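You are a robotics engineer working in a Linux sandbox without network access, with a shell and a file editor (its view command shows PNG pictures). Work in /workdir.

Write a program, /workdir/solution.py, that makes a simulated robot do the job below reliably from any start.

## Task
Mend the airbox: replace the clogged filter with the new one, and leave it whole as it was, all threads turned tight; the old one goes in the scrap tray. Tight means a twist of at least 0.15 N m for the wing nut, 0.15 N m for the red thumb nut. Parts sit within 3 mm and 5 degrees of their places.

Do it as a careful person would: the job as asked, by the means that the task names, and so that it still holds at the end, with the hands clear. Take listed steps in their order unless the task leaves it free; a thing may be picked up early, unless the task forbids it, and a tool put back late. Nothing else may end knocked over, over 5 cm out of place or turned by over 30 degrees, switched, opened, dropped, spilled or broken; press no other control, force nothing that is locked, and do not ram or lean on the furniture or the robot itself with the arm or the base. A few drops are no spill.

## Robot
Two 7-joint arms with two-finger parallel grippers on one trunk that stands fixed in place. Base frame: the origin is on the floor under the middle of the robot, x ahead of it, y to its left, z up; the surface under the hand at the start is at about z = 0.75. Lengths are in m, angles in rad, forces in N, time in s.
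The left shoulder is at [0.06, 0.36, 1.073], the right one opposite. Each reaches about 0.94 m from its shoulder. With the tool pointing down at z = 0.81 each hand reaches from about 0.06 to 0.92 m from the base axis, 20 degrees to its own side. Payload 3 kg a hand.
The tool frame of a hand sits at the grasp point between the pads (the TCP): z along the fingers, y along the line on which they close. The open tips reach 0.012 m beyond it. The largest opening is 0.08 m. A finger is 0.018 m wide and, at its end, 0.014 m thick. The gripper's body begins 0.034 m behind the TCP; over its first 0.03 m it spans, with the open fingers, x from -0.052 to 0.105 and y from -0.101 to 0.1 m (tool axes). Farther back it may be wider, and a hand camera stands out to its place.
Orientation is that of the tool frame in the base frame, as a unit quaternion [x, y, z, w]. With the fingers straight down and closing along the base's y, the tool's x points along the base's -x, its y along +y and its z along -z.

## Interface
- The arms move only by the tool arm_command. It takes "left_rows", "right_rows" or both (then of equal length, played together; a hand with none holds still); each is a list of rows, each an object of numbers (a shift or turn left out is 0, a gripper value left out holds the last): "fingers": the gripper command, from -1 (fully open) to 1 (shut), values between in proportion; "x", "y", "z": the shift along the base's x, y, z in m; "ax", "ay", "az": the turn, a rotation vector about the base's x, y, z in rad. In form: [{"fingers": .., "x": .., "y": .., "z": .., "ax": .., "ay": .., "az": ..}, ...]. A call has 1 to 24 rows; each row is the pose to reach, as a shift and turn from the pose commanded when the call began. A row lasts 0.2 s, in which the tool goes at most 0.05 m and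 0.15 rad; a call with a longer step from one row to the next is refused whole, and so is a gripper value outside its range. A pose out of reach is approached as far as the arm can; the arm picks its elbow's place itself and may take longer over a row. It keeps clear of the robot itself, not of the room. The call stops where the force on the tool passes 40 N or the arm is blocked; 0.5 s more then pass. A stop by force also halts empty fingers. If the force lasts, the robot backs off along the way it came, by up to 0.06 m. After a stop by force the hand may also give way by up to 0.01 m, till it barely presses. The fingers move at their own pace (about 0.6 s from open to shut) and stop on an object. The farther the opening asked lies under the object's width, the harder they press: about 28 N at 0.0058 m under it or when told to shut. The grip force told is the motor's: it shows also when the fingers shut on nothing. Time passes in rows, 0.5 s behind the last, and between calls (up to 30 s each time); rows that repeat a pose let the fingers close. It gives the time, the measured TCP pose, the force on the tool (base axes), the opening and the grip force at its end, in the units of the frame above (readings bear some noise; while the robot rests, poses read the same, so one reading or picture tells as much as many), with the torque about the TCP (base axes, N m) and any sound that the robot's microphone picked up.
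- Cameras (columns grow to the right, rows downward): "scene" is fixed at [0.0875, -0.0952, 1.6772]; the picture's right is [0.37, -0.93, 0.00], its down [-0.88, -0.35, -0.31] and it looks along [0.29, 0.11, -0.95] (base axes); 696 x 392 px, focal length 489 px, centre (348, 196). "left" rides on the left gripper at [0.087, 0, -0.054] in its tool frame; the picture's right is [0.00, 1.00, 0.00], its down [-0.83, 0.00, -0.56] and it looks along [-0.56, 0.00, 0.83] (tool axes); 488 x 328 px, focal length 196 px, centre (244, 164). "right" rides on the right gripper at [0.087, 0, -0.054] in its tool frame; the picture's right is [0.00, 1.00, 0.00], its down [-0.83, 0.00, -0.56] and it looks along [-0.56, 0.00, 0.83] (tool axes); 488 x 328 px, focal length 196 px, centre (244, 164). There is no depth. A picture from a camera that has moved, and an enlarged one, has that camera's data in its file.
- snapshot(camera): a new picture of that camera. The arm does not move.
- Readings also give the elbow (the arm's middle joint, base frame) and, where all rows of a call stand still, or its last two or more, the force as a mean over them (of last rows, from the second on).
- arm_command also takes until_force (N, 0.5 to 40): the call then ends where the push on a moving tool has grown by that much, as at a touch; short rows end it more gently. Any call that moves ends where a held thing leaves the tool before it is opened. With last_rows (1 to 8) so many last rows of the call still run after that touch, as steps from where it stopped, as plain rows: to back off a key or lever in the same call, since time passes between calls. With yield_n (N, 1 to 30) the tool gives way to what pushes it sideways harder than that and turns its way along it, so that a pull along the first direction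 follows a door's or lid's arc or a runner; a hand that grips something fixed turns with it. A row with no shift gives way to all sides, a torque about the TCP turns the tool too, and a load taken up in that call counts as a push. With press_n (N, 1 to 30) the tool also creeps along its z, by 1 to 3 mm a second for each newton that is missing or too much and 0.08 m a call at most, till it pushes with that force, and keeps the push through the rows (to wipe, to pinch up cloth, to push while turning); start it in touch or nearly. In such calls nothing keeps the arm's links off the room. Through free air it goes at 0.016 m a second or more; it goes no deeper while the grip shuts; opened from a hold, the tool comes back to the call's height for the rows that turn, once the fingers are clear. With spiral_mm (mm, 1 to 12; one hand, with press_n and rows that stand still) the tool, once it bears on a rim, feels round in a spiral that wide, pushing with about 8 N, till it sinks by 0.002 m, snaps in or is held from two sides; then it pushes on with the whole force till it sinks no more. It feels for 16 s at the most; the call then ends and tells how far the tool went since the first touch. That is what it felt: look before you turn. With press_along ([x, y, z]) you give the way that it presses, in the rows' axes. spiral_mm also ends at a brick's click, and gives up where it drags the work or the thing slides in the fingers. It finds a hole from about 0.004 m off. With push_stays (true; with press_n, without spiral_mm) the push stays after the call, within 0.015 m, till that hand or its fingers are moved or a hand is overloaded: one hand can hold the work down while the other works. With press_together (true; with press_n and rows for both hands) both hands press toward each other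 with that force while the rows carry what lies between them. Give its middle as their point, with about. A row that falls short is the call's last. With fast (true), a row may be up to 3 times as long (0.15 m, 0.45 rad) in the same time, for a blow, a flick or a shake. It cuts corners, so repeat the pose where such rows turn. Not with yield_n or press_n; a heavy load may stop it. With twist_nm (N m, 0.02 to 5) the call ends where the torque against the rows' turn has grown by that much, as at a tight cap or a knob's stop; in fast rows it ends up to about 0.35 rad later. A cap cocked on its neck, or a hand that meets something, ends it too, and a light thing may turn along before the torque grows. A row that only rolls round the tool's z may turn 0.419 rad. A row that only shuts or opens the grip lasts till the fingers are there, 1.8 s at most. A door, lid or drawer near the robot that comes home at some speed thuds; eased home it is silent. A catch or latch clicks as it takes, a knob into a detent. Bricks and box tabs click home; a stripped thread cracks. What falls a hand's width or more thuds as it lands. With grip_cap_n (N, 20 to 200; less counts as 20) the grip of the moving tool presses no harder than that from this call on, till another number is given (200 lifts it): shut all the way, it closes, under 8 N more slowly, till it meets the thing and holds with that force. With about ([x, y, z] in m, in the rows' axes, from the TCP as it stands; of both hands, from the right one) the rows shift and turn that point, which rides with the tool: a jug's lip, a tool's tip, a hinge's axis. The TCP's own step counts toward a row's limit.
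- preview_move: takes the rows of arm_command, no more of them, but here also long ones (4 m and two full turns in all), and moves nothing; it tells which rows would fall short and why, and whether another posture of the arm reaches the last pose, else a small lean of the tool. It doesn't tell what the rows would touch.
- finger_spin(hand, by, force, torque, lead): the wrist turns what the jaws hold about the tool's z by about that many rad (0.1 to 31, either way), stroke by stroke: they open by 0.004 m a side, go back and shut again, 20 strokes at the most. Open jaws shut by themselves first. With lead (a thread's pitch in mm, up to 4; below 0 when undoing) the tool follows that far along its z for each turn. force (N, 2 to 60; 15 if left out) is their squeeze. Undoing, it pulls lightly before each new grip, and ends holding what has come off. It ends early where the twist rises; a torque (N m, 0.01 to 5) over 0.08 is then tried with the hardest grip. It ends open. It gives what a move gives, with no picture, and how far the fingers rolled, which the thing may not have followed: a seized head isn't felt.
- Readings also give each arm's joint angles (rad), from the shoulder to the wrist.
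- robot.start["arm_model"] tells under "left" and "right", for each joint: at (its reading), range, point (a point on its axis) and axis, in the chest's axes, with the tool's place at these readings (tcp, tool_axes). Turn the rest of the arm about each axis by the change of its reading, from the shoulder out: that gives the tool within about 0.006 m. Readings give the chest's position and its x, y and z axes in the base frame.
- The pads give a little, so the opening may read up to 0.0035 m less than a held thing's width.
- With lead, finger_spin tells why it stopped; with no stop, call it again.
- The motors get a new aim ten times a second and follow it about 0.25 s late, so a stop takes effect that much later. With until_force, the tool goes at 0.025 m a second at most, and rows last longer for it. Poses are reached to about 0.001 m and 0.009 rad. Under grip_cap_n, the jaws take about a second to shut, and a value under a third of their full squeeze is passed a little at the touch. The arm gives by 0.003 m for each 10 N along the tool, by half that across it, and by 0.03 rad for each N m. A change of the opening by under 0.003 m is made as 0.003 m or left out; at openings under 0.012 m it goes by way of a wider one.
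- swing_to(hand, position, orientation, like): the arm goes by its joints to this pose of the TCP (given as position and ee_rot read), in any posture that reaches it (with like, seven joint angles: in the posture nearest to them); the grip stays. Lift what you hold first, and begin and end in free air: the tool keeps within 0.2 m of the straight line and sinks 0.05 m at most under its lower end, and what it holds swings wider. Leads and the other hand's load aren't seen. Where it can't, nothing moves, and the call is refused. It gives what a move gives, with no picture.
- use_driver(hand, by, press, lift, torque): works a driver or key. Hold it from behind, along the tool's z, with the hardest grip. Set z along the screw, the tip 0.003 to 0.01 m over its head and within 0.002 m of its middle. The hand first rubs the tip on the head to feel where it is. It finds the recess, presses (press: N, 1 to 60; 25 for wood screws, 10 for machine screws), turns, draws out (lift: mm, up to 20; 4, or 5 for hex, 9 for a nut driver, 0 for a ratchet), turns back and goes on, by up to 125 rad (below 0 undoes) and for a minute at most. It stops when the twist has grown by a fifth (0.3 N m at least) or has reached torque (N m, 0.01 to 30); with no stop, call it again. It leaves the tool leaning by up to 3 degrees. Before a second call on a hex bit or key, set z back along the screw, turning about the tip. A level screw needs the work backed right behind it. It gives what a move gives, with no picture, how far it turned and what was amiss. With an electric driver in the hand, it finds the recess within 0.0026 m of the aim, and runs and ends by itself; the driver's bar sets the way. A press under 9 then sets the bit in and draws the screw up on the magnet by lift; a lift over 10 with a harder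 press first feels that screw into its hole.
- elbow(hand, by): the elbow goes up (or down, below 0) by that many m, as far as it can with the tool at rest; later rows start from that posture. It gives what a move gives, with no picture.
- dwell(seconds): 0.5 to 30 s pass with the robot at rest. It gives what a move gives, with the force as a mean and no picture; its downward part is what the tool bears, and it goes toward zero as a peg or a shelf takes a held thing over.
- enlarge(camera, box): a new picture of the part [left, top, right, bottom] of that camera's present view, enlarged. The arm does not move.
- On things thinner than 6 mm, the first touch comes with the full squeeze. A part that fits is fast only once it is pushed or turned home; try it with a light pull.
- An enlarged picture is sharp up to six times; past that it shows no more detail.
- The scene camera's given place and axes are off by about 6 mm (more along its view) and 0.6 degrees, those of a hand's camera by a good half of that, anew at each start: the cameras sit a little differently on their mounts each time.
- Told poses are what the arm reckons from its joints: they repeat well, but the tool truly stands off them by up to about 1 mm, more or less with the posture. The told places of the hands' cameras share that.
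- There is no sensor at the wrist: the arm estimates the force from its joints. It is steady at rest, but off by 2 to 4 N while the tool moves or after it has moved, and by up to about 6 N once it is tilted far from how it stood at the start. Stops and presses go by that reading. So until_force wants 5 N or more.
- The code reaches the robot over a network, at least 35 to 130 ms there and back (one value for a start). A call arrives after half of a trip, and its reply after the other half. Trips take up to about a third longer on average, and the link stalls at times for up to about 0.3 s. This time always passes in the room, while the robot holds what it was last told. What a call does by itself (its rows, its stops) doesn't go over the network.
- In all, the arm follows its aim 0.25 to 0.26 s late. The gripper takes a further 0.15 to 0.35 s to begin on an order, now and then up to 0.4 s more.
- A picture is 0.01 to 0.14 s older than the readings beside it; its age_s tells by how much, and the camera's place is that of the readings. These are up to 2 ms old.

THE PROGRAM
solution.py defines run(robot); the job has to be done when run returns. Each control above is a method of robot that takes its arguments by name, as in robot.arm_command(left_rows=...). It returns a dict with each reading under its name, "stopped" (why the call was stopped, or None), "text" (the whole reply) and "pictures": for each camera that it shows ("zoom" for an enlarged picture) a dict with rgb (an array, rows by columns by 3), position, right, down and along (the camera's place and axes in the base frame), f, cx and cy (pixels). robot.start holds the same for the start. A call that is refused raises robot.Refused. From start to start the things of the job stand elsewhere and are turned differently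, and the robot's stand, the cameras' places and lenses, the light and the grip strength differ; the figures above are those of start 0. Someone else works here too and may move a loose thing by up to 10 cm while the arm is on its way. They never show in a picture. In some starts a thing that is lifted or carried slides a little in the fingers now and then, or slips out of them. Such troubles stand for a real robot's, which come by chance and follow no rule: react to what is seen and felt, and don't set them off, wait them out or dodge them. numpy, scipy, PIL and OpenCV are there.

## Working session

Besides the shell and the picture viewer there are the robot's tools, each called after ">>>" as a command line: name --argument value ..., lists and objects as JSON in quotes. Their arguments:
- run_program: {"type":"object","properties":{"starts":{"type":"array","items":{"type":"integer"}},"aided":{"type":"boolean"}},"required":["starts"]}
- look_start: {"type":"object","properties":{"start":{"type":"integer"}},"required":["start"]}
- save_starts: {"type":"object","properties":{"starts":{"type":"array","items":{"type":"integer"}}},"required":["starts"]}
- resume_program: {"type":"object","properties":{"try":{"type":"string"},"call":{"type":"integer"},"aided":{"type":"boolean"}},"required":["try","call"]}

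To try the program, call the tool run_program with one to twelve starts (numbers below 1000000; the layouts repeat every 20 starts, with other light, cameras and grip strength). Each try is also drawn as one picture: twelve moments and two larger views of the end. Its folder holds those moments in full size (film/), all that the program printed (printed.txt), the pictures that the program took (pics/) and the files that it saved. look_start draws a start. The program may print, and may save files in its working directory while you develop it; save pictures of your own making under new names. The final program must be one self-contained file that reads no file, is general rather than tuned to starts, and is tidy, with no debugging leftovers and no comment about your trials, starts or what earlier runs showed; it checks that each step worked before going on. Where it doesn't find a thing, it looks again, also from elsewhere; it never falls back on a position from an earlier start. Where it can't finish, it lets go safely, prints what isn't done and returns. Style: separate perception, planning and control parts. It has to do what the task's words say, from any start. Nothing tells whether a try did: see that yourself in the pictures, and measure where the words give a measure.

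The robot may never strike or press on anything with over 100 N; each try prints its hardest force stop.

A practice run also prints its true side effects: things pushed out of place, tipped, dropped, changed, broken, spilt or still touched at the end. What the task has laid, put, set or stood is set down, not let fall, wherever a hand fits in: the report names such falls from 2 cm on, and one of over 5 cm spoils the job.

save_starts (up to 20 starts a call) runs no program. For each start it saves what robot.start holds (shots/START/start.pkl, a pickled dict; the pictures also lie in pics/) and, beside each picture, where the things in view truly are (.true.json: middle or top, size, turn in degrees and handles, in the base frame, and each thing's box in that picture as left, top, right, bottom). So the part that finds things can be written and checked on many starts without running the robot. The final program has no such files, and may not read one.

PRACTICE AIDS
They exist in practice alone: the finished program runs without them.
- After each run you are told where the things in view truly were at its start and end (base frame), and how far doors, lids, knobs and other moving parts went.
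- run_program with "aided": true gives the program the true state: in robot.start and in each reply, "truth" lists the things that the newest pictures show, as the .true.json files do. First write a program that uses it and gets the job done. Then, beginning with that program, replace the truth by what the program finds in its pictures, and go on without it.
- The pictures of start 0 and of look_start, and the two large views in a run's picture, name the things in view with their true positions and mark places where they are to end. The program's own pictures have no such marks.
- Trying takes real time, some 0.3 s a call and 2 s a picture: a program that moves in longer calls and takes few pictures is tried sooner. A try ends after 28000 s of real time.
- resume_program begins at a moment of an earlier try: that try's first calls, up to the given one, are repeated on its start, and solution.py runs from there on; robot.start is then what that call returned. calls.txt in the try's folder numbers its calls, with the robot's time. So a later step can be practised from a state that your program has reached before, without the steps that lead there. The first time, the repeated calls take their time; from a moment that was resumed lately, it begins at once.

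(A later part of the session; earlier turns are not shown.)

```bash
cd /workdir && sed -n 340,681p src/4_planning.py
```

```text
    start, goal = np.array(start, float), np.array(goal, float)
    across = np.array([start[1] - goal[1], goal[0] - start[0], 0, 0, 0])
    across /= np.linalg.norm(across) + 1e-9
    heights = np.arange(max(start[2], goal[2]), max(start[2], goal[2], BENCH + 0.27) + 0.001, 0.012)
    for end in (start, goal):
        gaps = clearance(world, obstacles, balls, np.array([np.r_[end[:2], z, end[3:]] for z in heights]).reshape(-1, 5))
        blocked = (gaps < 0) & (np.cumsum(gaps >= 0) > 0 if end is start else True)
        heights = heights[np.cumsum(blocked) == 0]
    leaning = abs(start[4]) + abs(goal[4]) > 0.15 or abs(start[3] - goal[3]) > 1
    options = [(z + 0.7 * abs(bend) + 0.03 * abs(turned - 0.5), z, bend, turned) for z in heights
               for bend in (0, -0.04, 0.04, -0.08, 0.08, -0.14, 0.14) for turned in ((0.5, 0, 1) if leaning else (0.5,))]
    best = (-np.inf, None)
    for _, z, bend, turned in sorted(options):
        middle = np.r_[((start + goal) / 2 + bend * across)[:3], (start + turned * (goal - start))[3:]]
        corners = [np.r_[c[:2], z, c[3:]] for c in ([start, goal] if bend == 0 and turned == 0.5 else [start, middle, goal])]
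        gap = clearance(world, obstacles, balls, along(corners)[1:]).min()
        if gap >= margin:
            return corners + [goal]
        best = max(best, (gap - 0.001 * abs(bend) - 0.001 * z, corners + [goal]), key=lambda b: b[0])
    return best[1] if best[0] > 0.001 else None


def free_air(world):
    """A high place before the box at which the upper arm leans well back."""
    way = world.housing.pose.p[:2] - world.shoulder
    return np.r_[world.shoulder + 0.39 * way / np.linalg.norm(way), BENCH + 0.24, 0, 0]


def grip_place(part, point, yaw, pitch):
    """The hand's place at the point, with the fingertips clear of what the part lies on."""
    return np.r_[point[:2], max(point[2], part.model.lowest(part.pose) + tip_depth(pitch) + 0.0015), yaw, pitch]


def grip_yaws(part):
    """The yaws at which the fingers close square to the part's axis and suit its shape."""
    x, y, axis = part.pose.R.T
    if part.flat_sided:
        lines = [v for v in (y, x) if abs(v[2]) < 0.72]
    elif np.hypot(*axis[:2]) > 0.15:
        lines = [np.cross(UP, axis)]
    else:
        return part.pose.yaw + np.arange(-36, 37) * np.pi / 12
    return [np.arctan2(-v[0], v[1]) + k * np.pi for v in lines for k in range(-1, 3)]


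PITCHES = {0.0, -0.2, 0.2, -0.4, 0.4, 0.6, 0.75, *LEANS, -0.8, 1.1, 1.3}


def purchase(nut, place):
    """How well the pads cover the nut's flanks (0 to 1)."""
    flank = hand_at(place).local(nut.pose.apply(np.linspace(0.004, 0.015, 6)[:, None] * UP))
    return np.clip(np.minimum(0.012 - flank[:, 2], 0.009 - np.abs(flank[:, 0])) / 0.003, 0, 1).mean()


def square_grips(world, part):
    """Hand places square to the part, and their costs.

    Best is a grip that holds the part upright under an upright hand; next best one from which it can be stood up.
    """
    options, fallen = [], part.small and part.pose.tilt > part.topples
    for yaw in grip_yaws(part):
        axis = turn(-yaw * UP) @ part.pose.R[:, 2]
        tilt = np.arctan2(axis[0], axis[2])
        twist = abs(wrap(yaw - part.pose.yaw, 2 * np.pi if part is world.cover else np.pi)) * bool(part.model.symmetry)
        for pitch in PITCHES | {round(float(np.clip(tilt, -0.8, 1.3)), 2)}:
            lean = wrap(pitch - tilt)
            left_over = abs(lean - np.clip(lean, *LEANS))
            if abs(lean) < 0.3 if part.spread else left_over == 0 or part.small:
                cost = 0.3 * abs(lean) + left_over + 0.5 * (left_over > part.topples) + 0.1 * (twist > 0.1) + 0.02 * twist
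                for deeper in (0, 0.003, 0.006, 0.009) if fallen else [0]:
                    place = grip_place(part, part.pose.apply((part.grip_z - deeper) * UP), yaw, pitch)
                    options.append((place, cost + (25 * deeper + 2 * max(0.6 - purchase(part, place), 0) if fallen else 0)))
    return options


def any_grips(world, part):
    """Hand places that take a nut anyhow, even by a pinch with the tips, to fetch it into the open; and their costs."""
    return [(grip_place(part, hand_pose(part.middle, yaw, pitch).apply((aside, 0, -short)), yaw, pitch),
             0.1 * abs(pitch) + 15 * (abs(aside) + short))
            for yaw, pitch, aside, short in product(np.arange(-15, 31) * np.pi / 18, PITCHES,
                                                    (0, -0.005, 0.005), (0, 0.004, 0.008))
            if part.small]


def clear_grips(world, part, kind, obstacles):
    """Those grips of that kind that the hand has room for, as (cost, place, clearance)."""
    if not (options := kind(world, part)):
        return []
    places, costs = (np.array(column) for column in zip(*options))
    gaps = least_clearance(world, obstacles, hand_balls(part.ready),
                           [raised(places, 0.004), backed(places, 0.025), backed(places, HOVER)])
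    costs += (0.002 * np.abs(places[:, 3]) - np.minimum(gaps, 0.03) + 30 * np.maximum(0.006 - gaps, 0)
              + 2 * cramp(world, places))
    return [grip for grip in zip(costs, places, gaps) if grip[2] > 0.001]


def plan_grips(world, part, failed=(), without=None):
    """The hand's places for taking the part, with their clearances, best first; as if the thing named were not there."""
    if part in world.inside:
        bearing = np.arctan2(*(part.pose.p[:2] - SHOULDER)[::-1])
        yaw = bearing + wrap(part.pose.yaw - bearing, np.pi) if part.flat_sided else world.housing.pose.yaw
        return [(grip_place(part, part.pose.apply(part.grip_z * UP), yaw, 0.0), 0.0)]
    obstacles = [(thing, pose) for thing, pose in world.obstacles(but=part) if thing is not without]
    grips = []
    for rank, kind in enumerate((square_grips, any_grips)):
        grips += [(cost + 3 * rank + 2 * sum(np.abs(place - other)[3:].max() < 0.15 for other in failed), place, gap)
                  for cost, place, gap in clear_grips(world, part, kind, obstacles)]
        if len(grips) > len(failed) + 1:
            break
    return [(place, gap) for _, place, gap in sorted(grips, key=lambda grip: grip[0])]


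def plan_rim_grip(world, plate):
    """How to take the plate that stands on its boss: by its rim, just short of where that is too wide for the jaws.

    Only a leaning hand can then swing it past the upright; an upright one fetches it into the open.
    Gives the place from which the hand slides in level, and the grip; or None.
    """
    yaws = np.arange(-9, 19) * np.pi / 9
    ahead = np.c_[np.cos(yaws), np.sin(yaws), np.zeros((len(yaws), 3))]
    for pitch, short in ((LEANS[0], 0.021), (0.0, 0.017)):
        grips = np.array([(*plate.pose.p + 0.002 * UP, yaw, pitch) for yaw in yaws]) - short * ahead
        starts = grips - 0.015 * ahead
        gaps = least_clearance(world, world.obstacles(but=plate), hand_balls(FULL_OPENING),
                               [grips, starts, backed(starts, HOVER)])
        best = np.argmax(np.minimum(gaps, 0.012) - 0.002 * np.abs(yaws) - 0.2 * cramp(world, grips) - (gaps < 0.001))
        if gaps[best] > 0.001:
            return starts[best], grips[best]
    return None


def in_the_way(world, part):
    """The loose part whose removal would give the hand most room at this one, or None."""
    room = {other: max((gap for _, gap in plan_grips(world, part, without=other)), default=0) for other in world.parts
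            if other is not part and other not in world.inside and plan_grips(world, other)}
    return max((other for other in room if room[other] > 0), key=room.get, default=None)


def stands_free(world, part):
    """Does the part stand upright on the bench, where an upright hand gets at it?"""
    grips = plan_grips(world, part)
    return (part.pose.tilt < 0.05 and abs(part.pose.p[2] - BENCH) < 0.002
            and bool(grips) and grips[0][0][4] == 0 and grips[0][1] > 0.008)


def setting_place(part, hold, point, yaw, leans=LEANS):
    """The hand's place that sets the held part on the point, as upright as that range of the hand's pitch allows."""
    pitch = np.clip(upright_pitch(hold), *leans)
    pitch *= abs(pitch) > 0.025
    pose = hand_pose((0, 0, 0), yaw, pitch) * hold
    return np.r_[point[:2] - pose.p[:2], point[2] + max(-part.model.lowest(pose), tip_depth(pitch)), yaw, pitch]


def setting_leans(part, hold):
    """The ranges of the hand's pitch to try for setting the held part down, best first.

    The last one lays a nut squarely on its side, from where it is stood up most easily.
    """
    upright = upright_pitch(hold)
    if not part.small and abs(upright) > 2:
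        return [(OVERTURNING, OVERTURNING) if 0 < upright < OVERTURNING + part.topples else (0, 0)]
    on_side = upright - np.copysign(1.55, upright)
    return ([np.multiply(LEANS, share) for share in (1, 0.75, 0.5, 0)]
            + [(on_side, on_side)] * bool(part.small and LEANS[0] < on_side < LEANS[1]))


def parking_places(world, part, hold, leans):
    """Hand places that would set the part on the bench within easy reach, and the part's gaps to the bench's edges."""
    height, _, pitch = setting_place(part, hold, np.zeros(3), 0.0, leans)[2:]
    twist = (hand_pose((0, 0, 0), 0, pitch) * hold).yaw
    places = np.array([(x, y, height, yaw) for x in np.arange(0.035, 0.38, 0.015) for y in np.arange(-0.9, -0.03, 0.015)
                       for yaw in np.arange(-3, 6, 0.5 if part is world.cover else 1) * np.pi / 6 * MIRROR[world.side][3]])
    c, s = np.abs(np.cos(places[:, 3] + twist)), np.abs(np.sin(places[:, 3] + twist))
    half_x, half_y = np.abs(part.model.hull[:, :2]).max(0)
    edge_gap = np.minimum(places[:, 0] - np.minimum(c * half_x + s * half_y, part.model.radius),
                          -places[:, 1] - np.minimum(s * half_x + c * half_y, part.model.radius))
    places = np.c_[world.corner.apply(places[:, :3]), places[:, 3] + world.corner.yaw, np.full(len(places), pitch)]
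    radius = np.linalg.norm(places[:, :2] - SHOULDER, axis=1)
    keep = (edge_gap > -0.005) & (radius > EASY_REACH[0]) & (radius < EASY_REACH[1]) & within_reach(world, places)
    return places[keep], edge_gap[keep], twist


def free_places(world, part, hold, obstacles, avoid, leans=LEANS):
    """Those of the parking places that are clear of the obstacles and of the circles to avoid, as (cost, place); best first."""
    places, edge_gap, twist = parking_places(world, part, hold, leans)
    spots = np.c_[places[:, :2], np.full(len(places), BENCH + 0.002)]
    room = np.min([thing.distance(spots, pose) for thing, pose in obstacles], axis=0)
    keep = room > np.abs(part.model.hull[:, :2]).max(0).min() + 0.006
    keep &= np.abs(world.tray.pose.local(spots)).max(1) > 0.06
    for point, radius in avoid:
        keep &= np.linalg.norm(places[:, :2] - point[:2], axis=1) > radius
    places, edge_gap = places[keep], edge_gap[keep]
    gap = least_clearance(world, obstacles, hand_balls(part.ready, part, hold),
                          [raised(places, height) for height in (0.002, 0.055, 0.11)])
    way = places[:, :2] - SHOULDER
    bar_gap = cKDTree(world.crash_bar()[:, :2]).query(places[:, :2])[0]
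    wanted_edge_gap = 0.02 if part is world.cover else 0.11 - part.model.radius
    cost = (0.4 * np.linalg.norm(places[:, :2] - world.housing.pose.p[:2], axis=1) + 400 * np.maximum(0.035 - gap, 0) ** 2
            + 40 * np.maximum(wanted_edge_gap - edge_gap, 0) ** 2 + 10 * np.maximum(0.2 - bar_gap, 0) ** 2
            + 0.015 * np.abs(wrap(places[:, 3] + twist * (part is world.cover))) + 2 * cramp(world, places)
            + 0.2 * np.abs(places[:, 4] * np.cos(places[:, 3] - np.arctan2(way[:, 1], way[:, 0]))))
    return [(cost[k], places[k]) for k in np.argsort(cost) if gap[k] > 0.006]


def first_with_way(world, part, hold, obstacles, options):
    """The first of the options (cost, place, ...) to whose place the laden hand has a way, or None."""
    balls = hand_balls(part.ready, part, hold)
    return next((option for option in options[:20]
                 if route(world, obstacles, balls, free_air(world), raised(option[1], HOVER))), None)


def righting_cost(world, pose):
    """How hard it will be to stand the held part up, once it has been let go at the pose and has come to rest."""
    part, costs = copy(world.held), []
    if pose.tilt < part.topples:
        return pose.tilt
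    if not part.small:
        part.pose = part.model.grounded(pose, BENCH)
        rim_grip = plan_rim_grip(world, part)
        return 1 if rim_grip and rim_grip[1][4] else 4
    tilts = sorted({rest[0] for rest in part.model.rests if rest[0]}, key=lambda rest: abs(rest - pose.tilt - 0.15))
    for tilt, swerve in product(tilts[:1 + (abs(tilts[0] - pose.tilt) > 0.07)], (-0.12, 0.12)):
        axes = turn((np.arctan2(pose.R[1, 2], pose.R[0, 2]) + swerve) * UP) @ turn((0, tilt, 0))
        part.pose = part.model.grounded(Pose(pose.apply(part.model.middle) - axes @ part.model.middle, axes), BENCH)
        costs.append(min((grip[0] for grip in clear_grips(world, part, square_grips, world.obstacles())), default=3))
    return 1 + np.mean(costs)


def plan_parking(world, avoid):
    """A free spot on the bench for the held part that leaves room for larger parts still to come.

    It keeps out of the circles (point, radius) to avoid. What cannot be stood up is laid so that the next grip does it.
    Gives the point, and the hand's yaw and range of pitch there; or None.
    """
    part, hold, obstacles, options = world.held, world.hold, world.obstacles(), []
    for later in (world.cover, world.plate) * (world.new_filter not in world.inside):
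        if later in world.inside and later.model.radius > part.model.radius:
            places = free_places(world, later, later.usual_hold(), obstacles, avoid)[::6]
            if best := first_with_way(world, later, later.usual_hold(), obstacles, places):
                obstacles.append((later, Pose.level(*best[1][:2], BENCH, best[1][3])))
    for leans in setting_leans(part, hold):
        places = free_places(world, part, hold, obstacles, avoid, leans)
        if places and (hand_at(places[0][1]) * hold).tilt > part.topples:
            by_yaw = [[option for option in places if option[1][3] == yaw] for yaw in {place[3] for _, place in places}]
            options += [(cost + righting_cost(world, hand_at(place) * hold), place, leans)
                        for alike in by_yaw for cost, place in alike[:30:10]]
        elif best := first_with_way(world, part, hold, obstacles, [(*option, leans) for option in places[::6]]):
            break
    else:
        best = first_with_way(world, part, hold, obstacles, sorted(options, key=lambda option: option[0]))
    return best and (np.r_[hand_at(best[1]).apply(hold.p)[:2], BENCH], best[1][3], best[2])


def plan_pinch(world, plate):
    """The grip on the top of the plate, which stands on edge, and the plate's hold once the pads have squared it; or None."""
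    axis = plate.pose.R[:, 2]
    front = np.r_[axis[:2], 0] / np.hypot(*axis[:2])
    top = plate.pose.apply(0.0013 * UP) + plate.model.radius * np.cross(axis, np.cross(UP, front))
    hollow = Thing("hollow housing", world.housing.model, world.housing.model.solids + world.housing.bulk[1:])
    obstacles = [(hollow if thing is world.housing else thing, pose) for thing, pose in world.obstacles(but=plate)]
    yaws = sorted(np.arctan2(-front[0], front[1]) + np.pi * np.arange(-1, 3), key=lambda yaw: abs(yaw - 0.6))
    for depth, aside, yaw in product((0.016, 0.012, 0.008, 0.005), (0.006, 0.009), yaws):
        grip = np.r_[top + aside * front + (0.012 - depth) * UP, yaw, 0]
        stages = [(ROUND_WALL, grip), (0.004, grip), (ROUND_WALL, raised(grip, HOVER))]
        if all(clearance(world, obstacles, hand_balls(opening), place[None])[0] > 0 for opening, place in stages):
            hanging = Pose(top + aside * front - plate.model.radius * UP, np.c_[-UP, np.cross(UP, front), front])
            return grip, hand_at(grip).inverse() * hanging
    return None


def plan_laying(world):
    """Where the pinched plate is stood on the bench, and where the open hand then goes to lay it on its back; or None."""
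    plate, hold, obstacles, options = world.held, world.hold, world.obstacles(), []
    for cost, place in free_places(world, plate, plate.usual_hold(), obstacles, ())[::4][:100]:
        hanging = hand_at(place) * hold
        front = hanging.R[:, 2]
        start = raised(place, BENCH - plate.model.lowest(hanging)) + np.r_[plate.model.radius * front, 0, 0]
        end = np.r_[place[:2] - 0.055 * front[:2], BENCH + 0.04, place[3:]]
        if clearance(world, obstacles, hand_balls(ROUND_WALL), along([start, end, raised(end, HOVER)])).min() > 0.01:
            options.append((cost, start, end))
    best = first_with_way(world, plate, hold, obstacles, options)
    return best and best[1:]


def plan_pouring(world):
    """How to empty the housing: held by a long wall, it is tipped over a free patch of the bench.

    The hand ends pointing across the arm, the only way in which it can lean that far.
    Gives the grip, the hand's places from there to the end of the tipping, and the point under the lower rim; or None.
    """
    housing, obstacles, options = world.housing, world.obstacles(but=world.housing), []
    hand = np.array([ball for ball in hand_balls(ROUND_WALL) if ball[2] > -WRIST - 0.06])  # the forearm bends off there
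    shell = np.vstack([np.linspace(solid.hull[:4], solid.hull[4:], 4).reshape(-1, 3) for solid in housing.bulk[:3]])
    x, y, across = np.array(list(product(np.arange(0.08, 0.36, 0.03), np.arange(-0.8, -0.08, 0.03), (1.15, 1.45, 1.75)))).T
    points = world.corner.apply(np.c_[x, y, np.full(len(x), 0.002)])
    yaws = np.arctan2(*(points[:, :2] - SHOULDER).T[::-1]) + across
    room = np.min([thing.distance(points, pose) for thing, pose in world.obstacles()]
                  + [x - 0.06, -y - 0.06, cKDTree(world.crash_bar()[:, :2]).query(points[:, :2])[0] - 0.12], axis=0)
    points, yaws, room = points[room > 0.02], yaws[room > 0.02], room[room > 0.02]
    for side, lift in product((-1, 1), (0.1, 0.125, 0.15, 0.175)):
        grip = np.r_[housing.pose.apply((side * 0.068, 0, RIM - 0.006)), housing.pose.yaw + np.pi / 2, POURING[0]]
        hold = hand_at(grip).inverse() * housing.pose
        laden = np.vstack([hand, np.c_[hold.apply(shell), np.zeros(len(shell))]])
        tipped = np.c_[points, yaws, np.full(len(yaws), POURING[1])]
        tipped[:, :3] -= hand_axes(tipped) @ hold.apply((0, -0.105, RIM))
        tipped[:, 2] = grip[2] + lift
        cost = lift + 0.1 * np.linalg.norm(points - housing.pose.p, axis=1) - np.minimum(room, 0.12) + 2 * cramp(world, tipped)
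        clear = least_clearance(world, obstacles, laden, [tipped + (0, 0, 0, 0, back) for back in (0, 1, 2)]) > 0.01
        for k in [k for k in np.argsort(cost) if clear[k]][:30]:
            way = [raised(grip, lift), np.r_[tipped[k, :4], POURING[0]], tipped[k]]
            gaps = np.r_[clearance(world, obstacles, hand, grip[None]), clearance(world, obstacles, laden, along(way))]
            if gaps.min() > 0.005:
                options.append((cost[k], grip, way, points[k]))
                break
    return min(options, key=lambda option: option[0])[1:] if options else None


def plan_lookouts(world, thing, point, heights, axis):
    """Clear hand places from which the camera looks down on the point, and at a face with that axis; well apart, best first."""
    stands = np.array(list(product(np.arange(-3, 7) * np.pi / 6, heights, (0.2, 0.5, 0.85))))
    yaw, height, slant = stands.T
    beyond = CAMERA[0] - slant * (height - CAMERA[2])
    places = np.c_[point + np.c_[beyond * np.cos(yaw), beyond * np.sin(yaw), height], yaw, 0 * yaw]
    gaps = clearance(world, world.obstacles(), hand_balls(0.05), places)
    eyes = places[:, :3] + hand_axes(places) @ CAMERA
    hidden = np.array([np.linalg.norm(world.first_hit(eye, point, thing)[0] - point) for eye in eyes])
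    facing = (eyes - point) @ axis / np.linalg.norm(eyes - point, axis=1)
    cost = (height / 2 + 0.06 * np.abs(slant - 0.5) + 0.01 * np.abs(yaw) - 2 * np.minimum(gaps, 0.03)
            + 3 * hidden + 2 * cramp(world, places) + 0.5 * np.maximum(0.55 - facing, 0))
    chosen = []
    for k in np.argsort(cost):
        if gaps[k] > 0.012 and all(np.linalg.norm((eyes[k] - eyes[j])[:2]) > 0.7 * heights[0] for j in chosen):
            chosen.append(k)
    return list(places[chosen])


def plan_search(world, thing):
    """The points at which to seek a lost thing, and in how many views: its last place, then all over the bench."""
    last = np.r_[thing.pose.p[:2], BENCH + 0.02]
    middles = world.corner.apply([(x, y, 0.02) for x in (0.08, 0.28) for y in (-0.08, -0.3, -0.52, -0.74)])
    return [(last, 3)] + [(middle, 1 if thing.model.tint else 3)
                          for middle in sorted(middles, key=lambda m: np.linalg.norm(m - last))]
```

```bash
cd /workdir && cat src/5_control.py && cat dev/x_right.py && cat dev/trials.py && cat dev/tilts.py
```

```text
# ----------------------------------------------------------------------------
# Control
# ----------------------------------------------------------------------------

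ROLL_ROW = 0.405
WRIST_MIDDLE = -0.785
GIVE = 0.0003  # metres that the arm gives for each newton along the tool
ROLL_GIVE = 0.03  # radians that it gives for each newton metre


class Failure(Exception):
    """The job cannot go on."""


class Blocked(Failure):
    """There is no way to where the hand should go."""

    def __str__(self):
        return "no safe way for the hand"


class Lost(Failure):
    """A thing is nowhere to be seen, or lies down in the housing, which is deeper than the fingers are long."""

    def __init__(self, thing, how):
        super().__init__(f"the {thing.name} {how}")
        self.thing = thing


class Slipped(Exception):
    """The held part has left the fingers."""


def steps(start, end, most):
    """Even steps from start (left out) to end."""
    return np.linspace(start, end, int(np.ceil(abs(end - start) / most)) + 1)[1:].tolist()


def finger_command(opening):
    return float(np.clip(1 - 2 * opening / FULL_OPENING, -1, 1))


class Arm:
    """One arm, with its last readings and the pose that it is commanded to (aim, aim_yaw)."""

    def __init__(self, robot, side):
        self.robot, self.side = robot, side
        self.read(robot.start)
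        self.aim, self.aim_yaw = self.pose, self.yaw

    def read(self, reply):
        def value(name):
            return np.array(reply[f"{self.side}_{name}"], float)

        self.pose = Pose(value("position"), Rotation.from_quat(value("ee_rot")).as_matrix())
        self.push, self.twist = value("contact_force")[2], value("moment")[2]
        self.opening, self.squeeze = float(value("grip_width")), float(value("grip_force"))
        self.stopped = reply.get("stopped")
        self.joints = q = value("joint angles")
        rough = (q[0] + q[2] - q[4] - q[6]) * (1 if self.side == "right" else -1)
        self.yaw = rough + wrap(self.pose.yaw - rough)
        self.middle_yaw = self.yaw + q[6] - WRIST_MIDDLE

    @property
    def place(self):
        """The aim as (x, y, z, yaw, pitch)."""
        pitch = pitch_of(self.aim)
        return np.r_[self.aim.p, self.aim_yaw, pitch * (abs(pitch) > 0.02)]

    def command(self, rows, goal, goal_yaw, **options):
        """Play the rows. True if they ran to their end."""
        self.read(self.robot.arm_command(**{f"{self.side}_rows": rows}, **options))
        self.aim, self.aim_yaw = goal, goal_yaw
        short = np.linalg.norm(self.pose.p - goal.p) > 0.012 or abs(self.yaw - goal_yaw) > 0.1
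        if self.stopped or short:
            self.aim, self.aim_yaw = self.pose, self.yaw
        return not (self.stopped or short)

    def wait(self, seconds):
        self.read(self.robot.dwell(seconds=seconds))

    def trust_readings(self):
        """In free air the hand stands at its aim: drop an aim that has strayed from the readings."""
        if np.abs(self.pose.p - self.aim.p).max() > 0.0013:
            self.aim, self.aim_yaw = self.pose, self.yaw

    def move(self, goal, step=0.035, **options):
        """Go straight to the place, in rows of at most step metres. True if nothing stopped the hand."""
        start, goal = self.place, np.asarray(goal, float)
        count = int(np.ceil(max(np.linalg.norm((goal - start)[:3]) / step, np.abs(goal - start)[3:].sum() / 0.135, 1)))
        places = np.linspace(start, goal, count + 1)[1:]
        for first in range(0, count, 20):
            rows = []
            for place in places[first:first + 20]:
                pose = hand_at(place)
                values = np.r_[pose.p - self.aim.p, turn_vector(pose.R @ self.aim.R.T)]
                rows.append(dict(zip(("x", "y", "z", "ax", "ay", "az"), values.tolist())))
            if not self.command(rows, pose, place[3], **options):
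                return False
        return True

    def settle_on(self, goal, **options):
        """Like move, but it makes up for how far the hand now stands beside its aim."""
        return self.move(goal + np.r_[np.clip(self.aim.p - self.pose.p, -0.0015, 0.0015), 0, 0], **options)

    def rise(self, height, step=0.015, **options):
        return self.move(raised(self.place, height), step, **options)

    def back_off(self, distance, step=0.015):
        return self.move(backed(self.place, distance), step)

    def roll(self, yaw):
        """Turn the hand about the upright through the TCP."""
        if self.place[4]:
            return self.move(np.r_[self.place[:3], yaw, self.place[4]])
        angle = yaw - self.aim_yaw
        rows = [{"az": a} for a in steps(0, angle, ROLL_ROW)]
        return abs(angle) < 1e-3 or self.command(rows, self.aim.moved(spin=(0, 0, angle)), yaw)

    @property
    def askew(self):
        """Has the upper arm wandered round its own axis? That costs reach."""
        return abs(self.joints[2]) > 1.0

    def keep_elbow_up(self):
        if abs(np.sin(self.joints[1]) * np.sin(self.joints[2])) > 0.12:
            with suppress(self.robot.Refused):
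                self.read(self.robot.elbow(hand=self.side, by=0.3))

    def straighten(self):
        """Go back to the posture with the elbow over the line from shoulder to hand. The hand strays a little on the way."""
        place = self.place * MIRROR[self.side]
        bearing = np.arctan2(*(place[:2] - SHOULDER)[::-1])
        like = [bearing, 0, 0, self.joints[3], 0, self.joints[5], bearing - place[3]]
        try:
            self.read(self.robot.swing_to(hand=self.side, position=self.aim.p.tolist(), like=np.array(like).tolist(),
                                          orientation=Rotation.from_matrix(self.aim.R).as_quat().tolist()))
        except self.robot.Refused:
            return
        self.aim, self.aim_yaw = self.pose, self.yaw

    def grip(self, opening):
        self.command([{"fingers": finger_command(opening)}], self.aim, self.aim_yaw)

    def regrip(self, opening, position, yaw, sweep=0.0, lean=0.0):
        """In one call: go to the position, open, roll to the yaw, shut, and roll by the sweep, leaning with that force."""
        shift = dict(zip("xyz", (position - self.aim.p).tolist()))
        back, sink = yaw - self.aim_yaw, lean * GIVE
        rows = [shift, {**shift, "fingers": finger_command(opening)}]
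        rows += [{**shift, "az": a} for a in steps(0, back, ROLL_ROW)]
        rows += [{**shift, "az": back, "fingers": 1}]
        rows += [{**shift, "z": shift["z"] - sink, "az": a} for a in steps(back, back + sweep, ROLL_ROW)]
        return self.command(rows, Pose(position - sink * UP, turn((0, 0, back + sweep)) @ self.aim.R), yaw + sweep)

    def twist_through(self, angles, lean=None):
        """Roll through the angles, while the hand leans on the work with that force or keeps its height."""
        sink = 0.0 if lean is None else self.aim.p[2] - self.pose.p[2] + lean * GIVE
        return self.command([{"az": a, "z": -sink} for a in angles], self.aim.moved(-sink * UP, (0, 0, angles[-1])),
                            self.aim_yaw + angles[-1])

    def ease_off(self):
        """Stop leaning on the work."""
        self.twist_through([0.0], 0)

    def felt_twist(self):
        """The torque against a clockwise roll, but for an offset: from its reading and from how far the wrist lags."""
        return (self.twist + 2 * (self.yaw - self.aim_yaw) / ROLL_GIVE) / 3

    def feel_in(self, width):
        """Feel round with what the hand holds, which bears on a rim, in a spiral of that width, until it sinks in."""
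        self.command([{}, {}], self.aim, self.aim_yaw, press_n=8, spiral_mm=1000 * width)
        self.aim, self.aim_yaw = self.pose, self.yaw


class Pilot:
    """Moves the working hand clear of all that is known, and watches over what it holds."""

    def __init__(self, arm, world):
        self.arm, self.world, self.knocks = arm, world, 0
        self.widths = None  # the openings between which the fingers stand while they hold the part

    def grips(self):
        return self.widths[0] < self.arm.opening < self.widths[1]

    def seize(self, part, widths):
        """Close the fingers on the part. True if they come to stand between those openings; else they open again."""
        arm, before, self.widths = self.arm, self.arm.opening, widths
        arm.grip(part.width + 0.009 if part.spread else 0.0)
        if self.grips() and not arm.stopped:
            return True
        arm.grip(before)
        return False

    def checked(self, went):
        """Pass on how a move ended, unless the held part is gone."""
        part = self.world.held
        if part and not (self.grips() and (part.spread or self.arm.squeeze > 10)):
            self.arm.wait(1.5)
            if not self.grips():
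                print(f"The {part.name} has slipped out of the fingers.")
                raise Slipped
        return went

    def follow(self, way):
        """Go from place to place, in short legs between which the elbow is kept up."""
        arm = self.arm
        for corner in way:
            if np.linalg.norm(corner[:3] - arm.aim.p) < 0.01 and abs(corner[3] - arm.aim_yaw) > 0.5 and not arm.place[4]:
                if not self.checked(arm.roll(corner[3])):
                    return False
            start = arm.place
            leg = 0.08 if max(abs(start[4]), abs(corner[4])) > 0.15 else 0.36
            length = max(np.linalg.norm((corner - start)[:3]), np.abs(corner - start)[3:].sum() / 4.5)
            for share in steps(0, 1, leg / length) if length > 0.0005 else ():
                if not self.checked(arm.move(start + share * (corner - start), step=0.03)):
                    return False
                arm.keep_elbow_up()
                arm.trust_readings()
        return True

    def try_travel(self, goal):
        """Go to the place over or round all that is known. False if there is no way."""
        arm, world, goal = self.arm, self.world, np.array(goal, float)
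        if (np.abs(goal - arm.place) < (0.012, 0.012, 0.012, 0.1, 0.1)).all() and self.follow([goal]):
            return True
        for margin in (0.015, 0.03, 0.05):
            way = route(world, world.obstacles(), hand_balls(arm.opening, world.held, world.hold), arm.place, goal, margin)
            if way is None:
                return False
            if self.follow(way):
                return True
            if "limit" in (arm.stopped or ""):
                self.recoil()
        return False

    def recoil(self):
        """Rise from something that the hand has run into; give up if that happens again and again."""
        self.knocks += 1
        self.checked(self.arm.rise(0.05, until_force=15))
        if self.knocks > 3:
            raise Failure("the hand keeps running into something that it has not seen")

    def start_afresh(self):
        """Go up into free air and straighten the arm there."""
        for escape in ((0, 0, 0.04), (0.04, 0, 0.02), None):
            if self.try_travel(free_air(self.world)) or not escape:
                break
            self.checked(self.arm.move(self.arm.place + (*escape, 0, 0), 0.015, until_force=15))
        if self.arm.pose.p[2] > BENCH + 0.2:
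            self.arm.straighten()
            note("straightened", self.arm.joints)

    def travel_to_any(self, goals):
        """Go to the first of the places to which there is a way. Gives its number."""
        for afresh in (False, True):
            if afresh:
                self.start_afresh()
            for k, goal in enumerate(goals):
                if self.try_travel(goal):
                    return k
        raise Blocked

    def travel(self, goal):
        self.travel_to_any([goal])


# ---- dev only: lay nuts on their sides and the plate on its boss, and stand them up again
def trial(job, k):
    w, h = job.world, job.handler; arm = h.arm; rng = np.random.default_rng(int(abs(w.corner.p[0]) * 1e6) + k)
    part = w.wing_nut if k % 3 != 2 else w.thumb_nuts[k % 2]
    SPY.log('TRIAL', k, part.name)
    def throw():
        pitch = float(rng.choice([0.88, 0.88, -0.58]))
        places = free_places(w, part, w.hold, w.obstacles(), (), (pitch, pitch))
        places = [p for p in places if w.corner.local(p[1][:3])[0] > 0.1 and w.corner.local(p[1][:3])[1] < -0.1] or free_places(w, part, w.hold, w.obstacles(), ())[:200]
        rng.shuffle(places); best = first_with_way(w, part, w.hold, w.obstacles(), places)
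        h.pilot.travel(raised(best[1], 0.045)); arm.rise(rng.uniform(-0.02, 0.02)); h.let_go(BENCH); note('THROWN', part, peek=True); h.eyes.hunt(part); return True
    h.carry(part, throw); t = SPY.t
    if not stands_free(w, part): h.set_aside(part)
    note('RESULT', part, int(SPY.t - t), peek=True)
def invert(job):
    w, h = job.world, job.handler; arm, part = h.arm, w.plate
    SPY.log('TRIAL plate')
    for _ in range(2):
        grips = sorted([g for g in clear_grips(w, part, square_grips, w.obstacles(part)) if g[1][4] == LEANS[0]], key=lambda g: g[0])
        if grips: break
        h.set_aside(part, [(part.middle, 0.15)])
    else: return SPY.log('no leaning grip')
    arm.grip(part.ready); grip = grips[h.pilot.travel_to_any([backed(g[1], HOVER) for g in grips[:6]])][1]
    if not (h.close_in(grip) and h.grasp(part)): return SPY.log('no grasp')
    best = first_with_way(w, part, w.hold, w.obstacles(), free_places(w, part, w.hold, w.obstacles(), (), (1.28, 1.28))[::3])
    if not best: h.park(); return SPY.log('no room')
    Hand.set_down(h, np.r_[hand_at(best[1]).apply(w.hold.p)[:2], BENCH], best[1][3], (1.28, 1.28), 0.02)
    note('THROWN', part, peek=True); h.eyes.hunt(part); t = SPY.t
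    if not stands_free(w, part): h.set_aside(part)
    note('RESULT', part, int(SPY.t - t), peek=True)
def guarded(f, job, *a):
    try: f(job, *a)
    except (Failure, Slipped) as e:
        SPY.log('FAILED', repr(e), traceback.format_exc()[-600:])
        if job.world.held: raise
_steps = Job.steps
Job.steps = lambda s: _steps(s)[:5] + [('trial', partial(guarded, trial, s, k)) for k in range(4)] + _steps(s)[5:6] + [('trial', partial(guarded, invert, s))] + [('trial', partial(guarded, trial, s, k)) for k in (4, 5)]
import glob,re,sys
for f in sorted(glob.glob(f'runs/{sys.argv[1]}_start*/log.txt')):
    out=None; print(f[5:-8],end='')
    for l in open(f):
        k=l.split(' ')[0]
        if k=='TRIAL': out=1; print('\n  ',l[6:].strip()[:9],end=': ')
        if not out: continue
        c=re.search(r' c(\d+)',l); c=c and c[1]
        T=re.search(r'T\(\[(.*?)\], \S+ (\d+)\)',l); T=T and f'({T[1].replace(" ","")} t{T[2]})'
        if k=='THROWN': print(f'THROWN c{c}',T,end=' ')
        elif k=='RESULT': print('=>',re.search(r'(\d+) T',l)[1]+'s',T,end=' ')
        elif k=='SLIPPED': print(f'SLIP c{c}',T,end=' ')
        elif k=='HUNT': print('H',end=' ')
        elif k in('grip','rim','pinch'): print(k[0]+l.strip().split(', ')[-1][:-1],end=' ')
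        elif k=='down': m=re.search(r'(\S+) \[.*, (\S+)\] (\S+)',l); print(f'd{float(m[2]):.2f}/{float(m[3]):.2f}/{float(m[1])*1000:.0f}',end=' ')
        elif k=='examined': m=re.search(r'tilt(\d+) (\S+) .* (\S+)$',l); print(f'e{m[1]}:{np.degrees(float(m[2])):.0f}:{float(m[3]):.2f}' if m and (np:=__import__("numpy")) else 'e?',end=' ')
        elif k in('FAILED','MAKE','no','TROUBLE'): print(l.strip()[:70],end=' ')
        elif 'passed its limit' in l: print(f'!FORCE c{c}',end=' ')
    print()
import glob,re
rows=[]
for f in sorted(glob.glob('runs/0[3-9][0-9]_start*/log.txt')):
    L=[l for l in open(f) if not l.startswith('  c')]
    for i,l in enumerate(L):
        m=re.match(r'down c(\d+) (.*nut) (\S+) \[(.*)\] (\S+)',l)
        if m and float(m[5])>0.2:
            hold=next((h for h in L[i-1::-1][:3] if h.startswith('hold')),'')
            ht=re.search(r'tilt(\d+) (\S+)',hold)
            nx=next((re.search(r'tilt(\d+)',h)[1] for h in L[i+1:i+6] if re.match('examined|sight',h) and m[2] in h and re.search(r'tilt(\d+)',h)),None)
            rows.append((m[2][-8:],float(m[5]),f[5:18],m[1],m[3],m[4].split(',')[-1],ht and ht.groups(),nx))
for r in sorted(rows): print(*r)
```

```bash
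cd /workdir && cat src/2_models.py && cat dev/right.py
```

```text
# ----------------------------------------------------------------------------
# Part models: solids, and the edges that they show in a picture
# ----------------------------------------------------------------------------


def ring(radius, z, centre=(0, 0), count=48):
    """Points and tangents of a level circle."""
    a = (np.arange(count) + 0.5) * 2 * np.pi / count
    points = np.c_[centre[0] + radius * np.cos(a), centre[1] + radius * np.sin(a), np.full(count, z)]
    return points, np.c_[-np.sin(a), np.cos(a), np.zeros(count)]


def line(a, b, count=10):
    a, b = np.array(a, float), np.array(b, float)
    share = (np.arange(count) + 0.5) / count
    return a + share[:, None] * (b - a), np.tile((b - a) / np.linalg.norm(b - a), (count, 1))


def joined(edges):
    return np.vstack([e[0] for e in edges]), np.vstack([e[1] for e in edges])


def outline(half_x, half_y, corner, z, count=30):
    """Points and tangents of a level rectangle with round corners."""
    x, y = half_x - corner, half_y - corner
    edges = [line((s * half_x, -y, z), (s * half_x, y, z), count) for s in (-1, 1)]
    edges += [line((-x, s * half_y, z), (x, s * half_y, z), count) for s in (-1, 1)]
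    points, tangents = ring(corner, z, count=16)
    points[:, :2] += np.sign(points[:, :2]) * (x, y)
    return joined(edges + [(points, tangents)])


def corner_distance(beyond):
    """Distance from a solid, given how far a point lies beyond each of its faces."""
    return np.linalg.norm(np.maximum(beyond, 0), axis=-1) + np.minimum(beyond.max(-1), 0)


class Cylinder:
    def __init__(self, radius, low, high, centre=(0, 0), bore=0.0, flanks=0):
        self.radius, self.low, self.high, self.bore = radius, low, high, bore
        self.centre, self.flank_count = np.array(centre, float), flanks
        self.hull = np.vstack([ring(radius, z, centre, 16)[0] for z in (low, high)])

    def contains(self, q, grow):
        r = np.hypot(q[..., 0] - self.centre[0], q[..., 1] - self.centre[1])
        inside = (r < self.radius + grow) & (q[..., 2] > self.low - grow) & (q[..., 2] < self.high + grow)
        return inside & (r >= self.bore - grow) if self.bore else inside

    def distance(self, q):
        out = np.hypot(q[..., 0] - self.centre[0], q[..., 1] - self.centre[1]) - self.radius
        return corner_distance(np.stack([out, np.maximum(q[..., 2] - self.high, self.low - q[..., 2])], -1))

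    def flanks(self, eye):
        """The two straight lines of the outline as seen from the eye."""
        d = eye[:2] - self.centre
        if not self.flank_count or np.hypot(*d) < 1.5 * self.radius:
            return []
        spread = np.arccos(self.radius / np.hypot(*d))
        feet = [self.centre + self.radius * np.array([np.cos(a), np.sin(a)])
                for a in np.arctan2(d[1], d[0]) + np.array([-spread, spread])]
        return [line((*f, self.low), (*f, self.high), self.flank_count) for f in feet]


class Box:
    def __init__(self, low, high):
        self.low, self.high = np.minimum(low, high), np.maximum(low, high)
        self.hull = np.array(list(product(*zip(self.low, self.high))))

    def contains(self, q, grow):
        return ((q > self.low - grow) & (q < self.high + grow)).all(-1)

    def distance(self, q):
        return corner_distance(np.maximum(self.low - q, q - self.high))

    def flanks(self, eye):
        return []


class Model:
    """A thing in its own frame, with the origin in the middle of its underside.

    symmetry is the least turn that leaves it alike (None if it is round);
    tint names its colour, which shows at the paint points;
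    rests are the ways in which it may lie after a fall: (tilt, roll about its own axis, headings to try);
    marks are further lines that tell it from other things, and make up its detailed model.
    """

    def __init__(self, solids, edges, symmetry=None, tint=None, paint=None, rests=(), marks=()):
        self.solids, self.edges, self.rests = solids, joined(edges), rests
        self.detailed = Model(solids, [*edges, *marks], symmetry, tint, paint, rests) if marks else self
        self.symmetry, self.tint, self.paint = symmetry, tint, paint
        self.hull = np.vstack([solid.hull for solid in solids] or [self.edges[0]])
        self.height = self.hull[:, 2].max()
        self.radius = np.hypot(self.hull[:, 0], self.hull[:, 1]).max()
        self.middle = self.height / 2 * UP

    def lowest(self, pose):
        return pose.apply(self.hull)[:, 2].min()

    def lying_at(self, point, rests):
        """Poses with the middle at the point, for each of the rests."""
        attitudes = [turn(2 * np.pi * k / count * UP) @ turn((0, tilt, 0)) @ turn(roll * UP)
                     for tilt, roll, count in rests for k in range(count)]
        return [Pose(point - axes @ self.middle, axes) for axes in attitudes]

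    def grounded(self, pose, level):
        """The pose, raised or lowered until its lowest point is on the level."""
        return pose.moved((level - self.lowest(pose)) * UP)

    def hides(self, pose, points, eye, grow):
        """Which of the points this thing, at that pose, hides from the eye."""
        points, eye = pose.local(points), pose.local(eye)
        way = eye - points
        length = np.linalg.norm(way, axis=1, keepdims=True)
        steps = np.r_[np.arange(0.0008, 0.02, 0.0008), np.arange(0.02, 0.2, 0.0025)]
        q = points[:, None] + (way / length)[:, None] * np.minimum(steps, length)[..., None]
        hidden = np.zeros(len(points), bool)
        for solid in self.solids:
            hidden |= solid.contains(q, grow).any(1)
        return hidden

    def near_sight(self, pose, point, radius, eye):
        """Could this thing, at that pose, hide any of the ball round the point?"""
        way = eye - point
        share = np.clip((pose.p - point) @ way / (way @ way), 0, 1)
        return np.linalg.norm(point + share * way - pose.p) < radius + np.linalg.norm(self.hull, axis=1).max()

    def facing_edges(self, pose, eye):
        """The edge points and tangents (own frame) that the thing does not hide itself."""
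        flanks = [f for solid in self.solids for f in solid.flanks(pose.local(eye))]
        points, tangents = joined([self.edges] + flanks)
        keep = ~self.hides(pose, pose.apply(points), eye, -0.0003)
        return points[keep], tangents[keep]

    def seen_edges(self, pose, view):
        """Those of the facing edges that the view shows."""
        points, tangents = self.facing_edges(pose, view.pose.p)
        keep = view.shows(pose.apply(points))
        for other, where in view.blockers:
            if (other.detailed is not self.detailed and keep.any()
                    and other.near_sight(where, pose.p, self.radius + self.height, view.pose.p)):
                keep[keep] = ~other.hides(where, pose.apply(points[keep]), view.pose.p, 0.0004)
        return points[keep], tangents[keep]


def fingers_model(opening):
    """Both fingers in the tool frame, as blocks that step outward toward the hand."""
    blocks = [(0.0, 0.015, -0.007, 0.0125), (0.003, 0.021, -0.013, -0.002),
              (0.006, 0.027, -0.022, -0.008), (0.003, 0.029, -0.045, -0.02)]
    solids = [Box((-0.0095, side * (opening / 2 + inner), back), (0.0095, side * (opening / 2 + outer), front))
              for side in (-1, 1) for inner, outer, back, front in blocks]
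    return Model(solids, [ring(0.001, 0)])


BENCH = 0.75
RIM = 0.07
STUD_Y = 0.08
SIDE_STUD_TOP = 0.086
MIDDLE_STUD_TOP = 0.09


def walls(half_x, half_y, thickness, height):
    return [Box((s * half_x, -half_y + 0.01, 0), (s * (half_x - thickness), half_y - 0.01, height)) for s in (-1, 1)] + \
           [Box((-half_x + 0.01, s * half_y, 0), (half_x - 0.01, s * (half_y - thickness), height)) for s in (-1, 1)]


def cover_model():
    solids = [Box((-0.067, -0.102, 0), (0.067, 0.102, 0.004)), Cylinder(0.027, 0.004, 0.03, flanks=8),
              Cylinder(0.025, 0.004, 0.032)]
    knob = [ring(0.027, 0.004), ring(0.027, 0.03), ring(0.025, 0.032)]
    ribs = [line((s * x, -0.083, 0.0045), (s * x, 0.083, 0.0045), 20) for s in (-1, 1) for x in (0.036, 0.046, 0.056)]
    holes = [ring(0.0037, 0.004, (0, y), 12) for y in (-STUD_Y, STUD_Y)]
    rests = [(0, 0, 72)] + [(tilt, roll, 48) for tilt in (0.2, 0.45, 0.7) for roll in (0, np.pi / 2)]
    return Model(solids, [outline(0.07, 0.1048, 0.013, 0.004), *knob], symmetry=np.pi, rests=rests,
                 marks=ribs + holes + 2 * knob)


def housing_model():
    solids = walls(0.07, 0.105, 0.004, RIM)
    edges = [outline(0.07, 0.105, 0.013, RIM, 16), outline(0.066, 0.101, 0.009, RIM, 16)]
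    for centre in ((0, -STUD_Y), (0, STUD_Y)):
        solids += [Cylinder(0.003, 0.068, SIDE_STUD_TOP - 0.001, centre, flanks=12), Cylinder(0.0075, 0.004, 0.067, centre)]
        edges += [ring(0.002, SIDE_STUD_TOP, centre, 16), ring(0.0065, 0.068, centre, 20), ring(0.0075, 0.067, centre, 20)]
    return Model(solids, edges, symmetry=np.pi)


def stud_model():
    """The free end of a stud, with the origin on its tip."""
    return Model([Cylinder(0.003, -0.011, -0.001, flanks=14)], [ring(0.002, 0, count=24)])


def thumb_nut_model():
    solids = [Cylinder(0.012, 0.006, 0.017, flanks=8), Cylinder(0.011, 0.006, 0.018), Cylinder(0.008, 0, 0.006, flanks=5)]
    edges = [ring(0.011, 0.018), ring(0.012, 0.017), ring(0.012, 0.006), ring(0.008, 0, count=32)]
    paint = np.vstack([ring(0.01, z, count=10)[0] for z in (0.008, 0.017)])
    rests = [(0, 0, 1), (np.pi / 2, 0, 24), (1.08, 0, 24), (np.pi, 0, 1)]
    return Model(solids, edges, tint="red", paint=paint, rests=rests)


def wing_nut_model():
    solids = [Cylinder(0.0065, 0.0003, 0.0075, bore=0.0032, flanks=5)]
    edges = [ring(0.0065, 0.0075, count=24), ring(0.0032, 0.007, count=16), ring(0.0065, 0.0003, count=24)]
    for side in (-1, 1):
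        solids.append(Box((-0.00075, side * 0.0056, 0.0029), (0.00075, side * 0.0169, 0.016)))
        for x in (-0.00075, 0.00075):
            corners = [(x, side * y, z) for y, z in ((0.0056, 0.0029), (0.0169, 0.0029), (0.0169, 0.016), (0.0056, 0.016))]
            edges += [line(a, b, 8) for a, b in zip(corners, corners[1:] + corners[:1])]
    paint = np.array([(0, side * y, z) for side in (-1, 1) for y in (0.008, 0.014) for z in (0.006, 0.012)])
    rests = [(0, 0, 24), (2.16, 0, 24)] + [(np.pi / 2, roll, 24) for roll in (-0.38, 0, 0.38)]
    return Model(solids, edges, symmetry=np.pi, tint="brass", paint=paint, rests=rests)


def plate_model():
    solids = [Cylinder(0.0402, 0, 0.0026), Cylinder(0.0131, 0.003, 0.0146, flanks=5), Cylinder(0.0126, 0.003, 0.015)]
    edges = [ring(0.0402, 0.0026, count=72), ring(0.0131, 0.0026, count=32), ring(0.0131, 0.0146, count=32),
             ring(0.0126, 0.015, count=32), ring(0.004, 0.015, count=16)]
    rests = [(0, 0, 1), (0.2, 0, 8), (0.4, 0, 12), (0.6, 0, 16), (0.85, 0, 20), (1.1, 0, 24), (1.35, 0, 24),
             (2.9, 0, 8), (np.pi, 0, 1)]
    return Model(solids, edges, rests=rests, marks=[ring(0.0402, 0, count=72), ring(0.004, 0, count=24)])


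def filter_model(tint=None):
    edges = [ring(0.0411, 0.058), ring(0.025, 0.058), ring(0.0411, 0.0545), ring(0.0411, 0)]
    return Model([Cylinder(0.0411, 0, 0.058, bore=0.025, flanks=8)], edges, tint=tint,
                 paint=ring(0.033, 0.058, count=16)[0], rests=[(0, 0, 1), (0.25, 0, 8), (np.pi / 2, 0, 36)])


def tray_model():
    paint = np.array([(x, y, 0.02) for x in np.linspace(-0.05, 0.05, 4) for y in np.linspace(-0.05, 0.05, 4)])
    return Model(walls(0.0625, 0.0625, 0.003, 0.03), [outline(0.0625, 0.0625, 0.008, 0.03, 16)],
                 symmetry=np.pi / 2, tint="blue", paint=paint)


def leaflet_model():
    foot, top, side = np.array([-0.094, 0, 0]), np.array([0.092, 0, 0.265]), np.array([0, 0.21, 0])
    edges = [line(foot - side, foot + side, 40)]
    edges += [line(foot + s * side, (foot + top) / 2 + s * side, 20) for s in (-1, 1)]
    return Model([], edges, symmetry=2 * np.pi)


# kinematic benchmark of standing a fallen nut up: python3 dev/right.py seed n
import sys; sys.path.insert(0,'/workdir/dev')
from st import *
from collections import Counter
rng=np.random.default_rng(int(sys.argv[1])); res=Counter(); NEW=True; t0=time.time()
runs=sorted(glob.glob('runs/040_start*'))+[d for d in sorted(glob.glob('runs/035_start*')) if int(d[14:])>=92]
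for it in range(int(sys.argv[2])):
    d=runs[rng.integers(len(runs))][5:]; wing=rng.random()<0.4
    w=state(d,int(rng.choice([4,9]) if wing else rng.choice([1,2,11,12]))); n=w.wing_nut if wing else w.thumb_nuts[int(rng.integers(2))]
    if n in w.inside: w.inside.remove(n)
    n.pose=None; rests=[r for r in n.model.rests if 0.5<r[0]<3]
    def lay(p,tilt,roll,head):
        R=turn(head*UP)@turn((0,tilt,0))@turn(roll*UP); q=Pose(np.r_[p[:2],0]-(R@n.model.middle)*(1,1,0),R); return q.moved((0,0,BENCH-n.model.lowest(q)))
    while True:
        p=w.housing.pose.apply((rng.uniform(-.14,.2),rng.uniform(-.3,.3),0.008)); x,y,_=w.corner.local(p)
        if x>0.01 and y<-0.01 and min(t.distance(p,q) for t,q in w.obstacles())>0.017: break
    r=rests[rng.integers(len(rests))]; n.pose=lay(p,r[0],r[1],rng.uniform(0,7)); out='stuck'; log=[]
    for move in range(1,9):
        g=plan_grips(w,n)
        if not g: out='nogrip' if move==1 else 'nogrip later'; break
        hand=hand_pose(g[0][0][:3],*g[0][0][3:]); true=hand.inverse()*n.pose
        square=abs(true.R[1,2])<0.45; w.take(n,gripped(n,true))
        if square: true=w.hold
        if NEW: s=plan_parking(w,())
        else:
            s=plan_parking(w)
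            if s is None: w.hold=n.usual_hold(); s=plan_parking(w)
        if s is None: out='noroom'; break
        pl=setting_place(n,w.hold,*s); q=hand_pose(pl[:3],*pl[3:])*true; w.held=None; log.append((round(g[0][0][4],2),square,round(pl[4],2),round(q.tilt,2)))
        if q.tilt<n.topples+.02:
            n.pose=Pose.level(*q.p[:2],BENCH,q.yaw); out=move if plan_grips(w,n) else 'nogrip upright'; break
        r=min([r for r in rests if r[1]==0],key=lambda r:abs(r[0]-q.tilt-0.15)) if not wing else (np.pi/2 if abs(q.tilt-1.57)<.08 or rng.random()<.2 else 2.16,); n.pose=lay(q.apply(n.model.middle)+rng.normal(0,.004,3),r[0],0,np.arctan2(q.R[1,2],q.R[0,2])+rng.normal(0,.1))
    res['wing' if wing else 'thumb',out]+=1
    if out=='stuck' and len(sys.argv)>3: print(d,n.name,[tuple(map(float,l)) for l in log])
for k in ('thumb','wing'): print(k,sorted([(str(b),c) for (a,b),c in res.items() if a==k]))
print('%.0f s'%(time.time()-t0))
```

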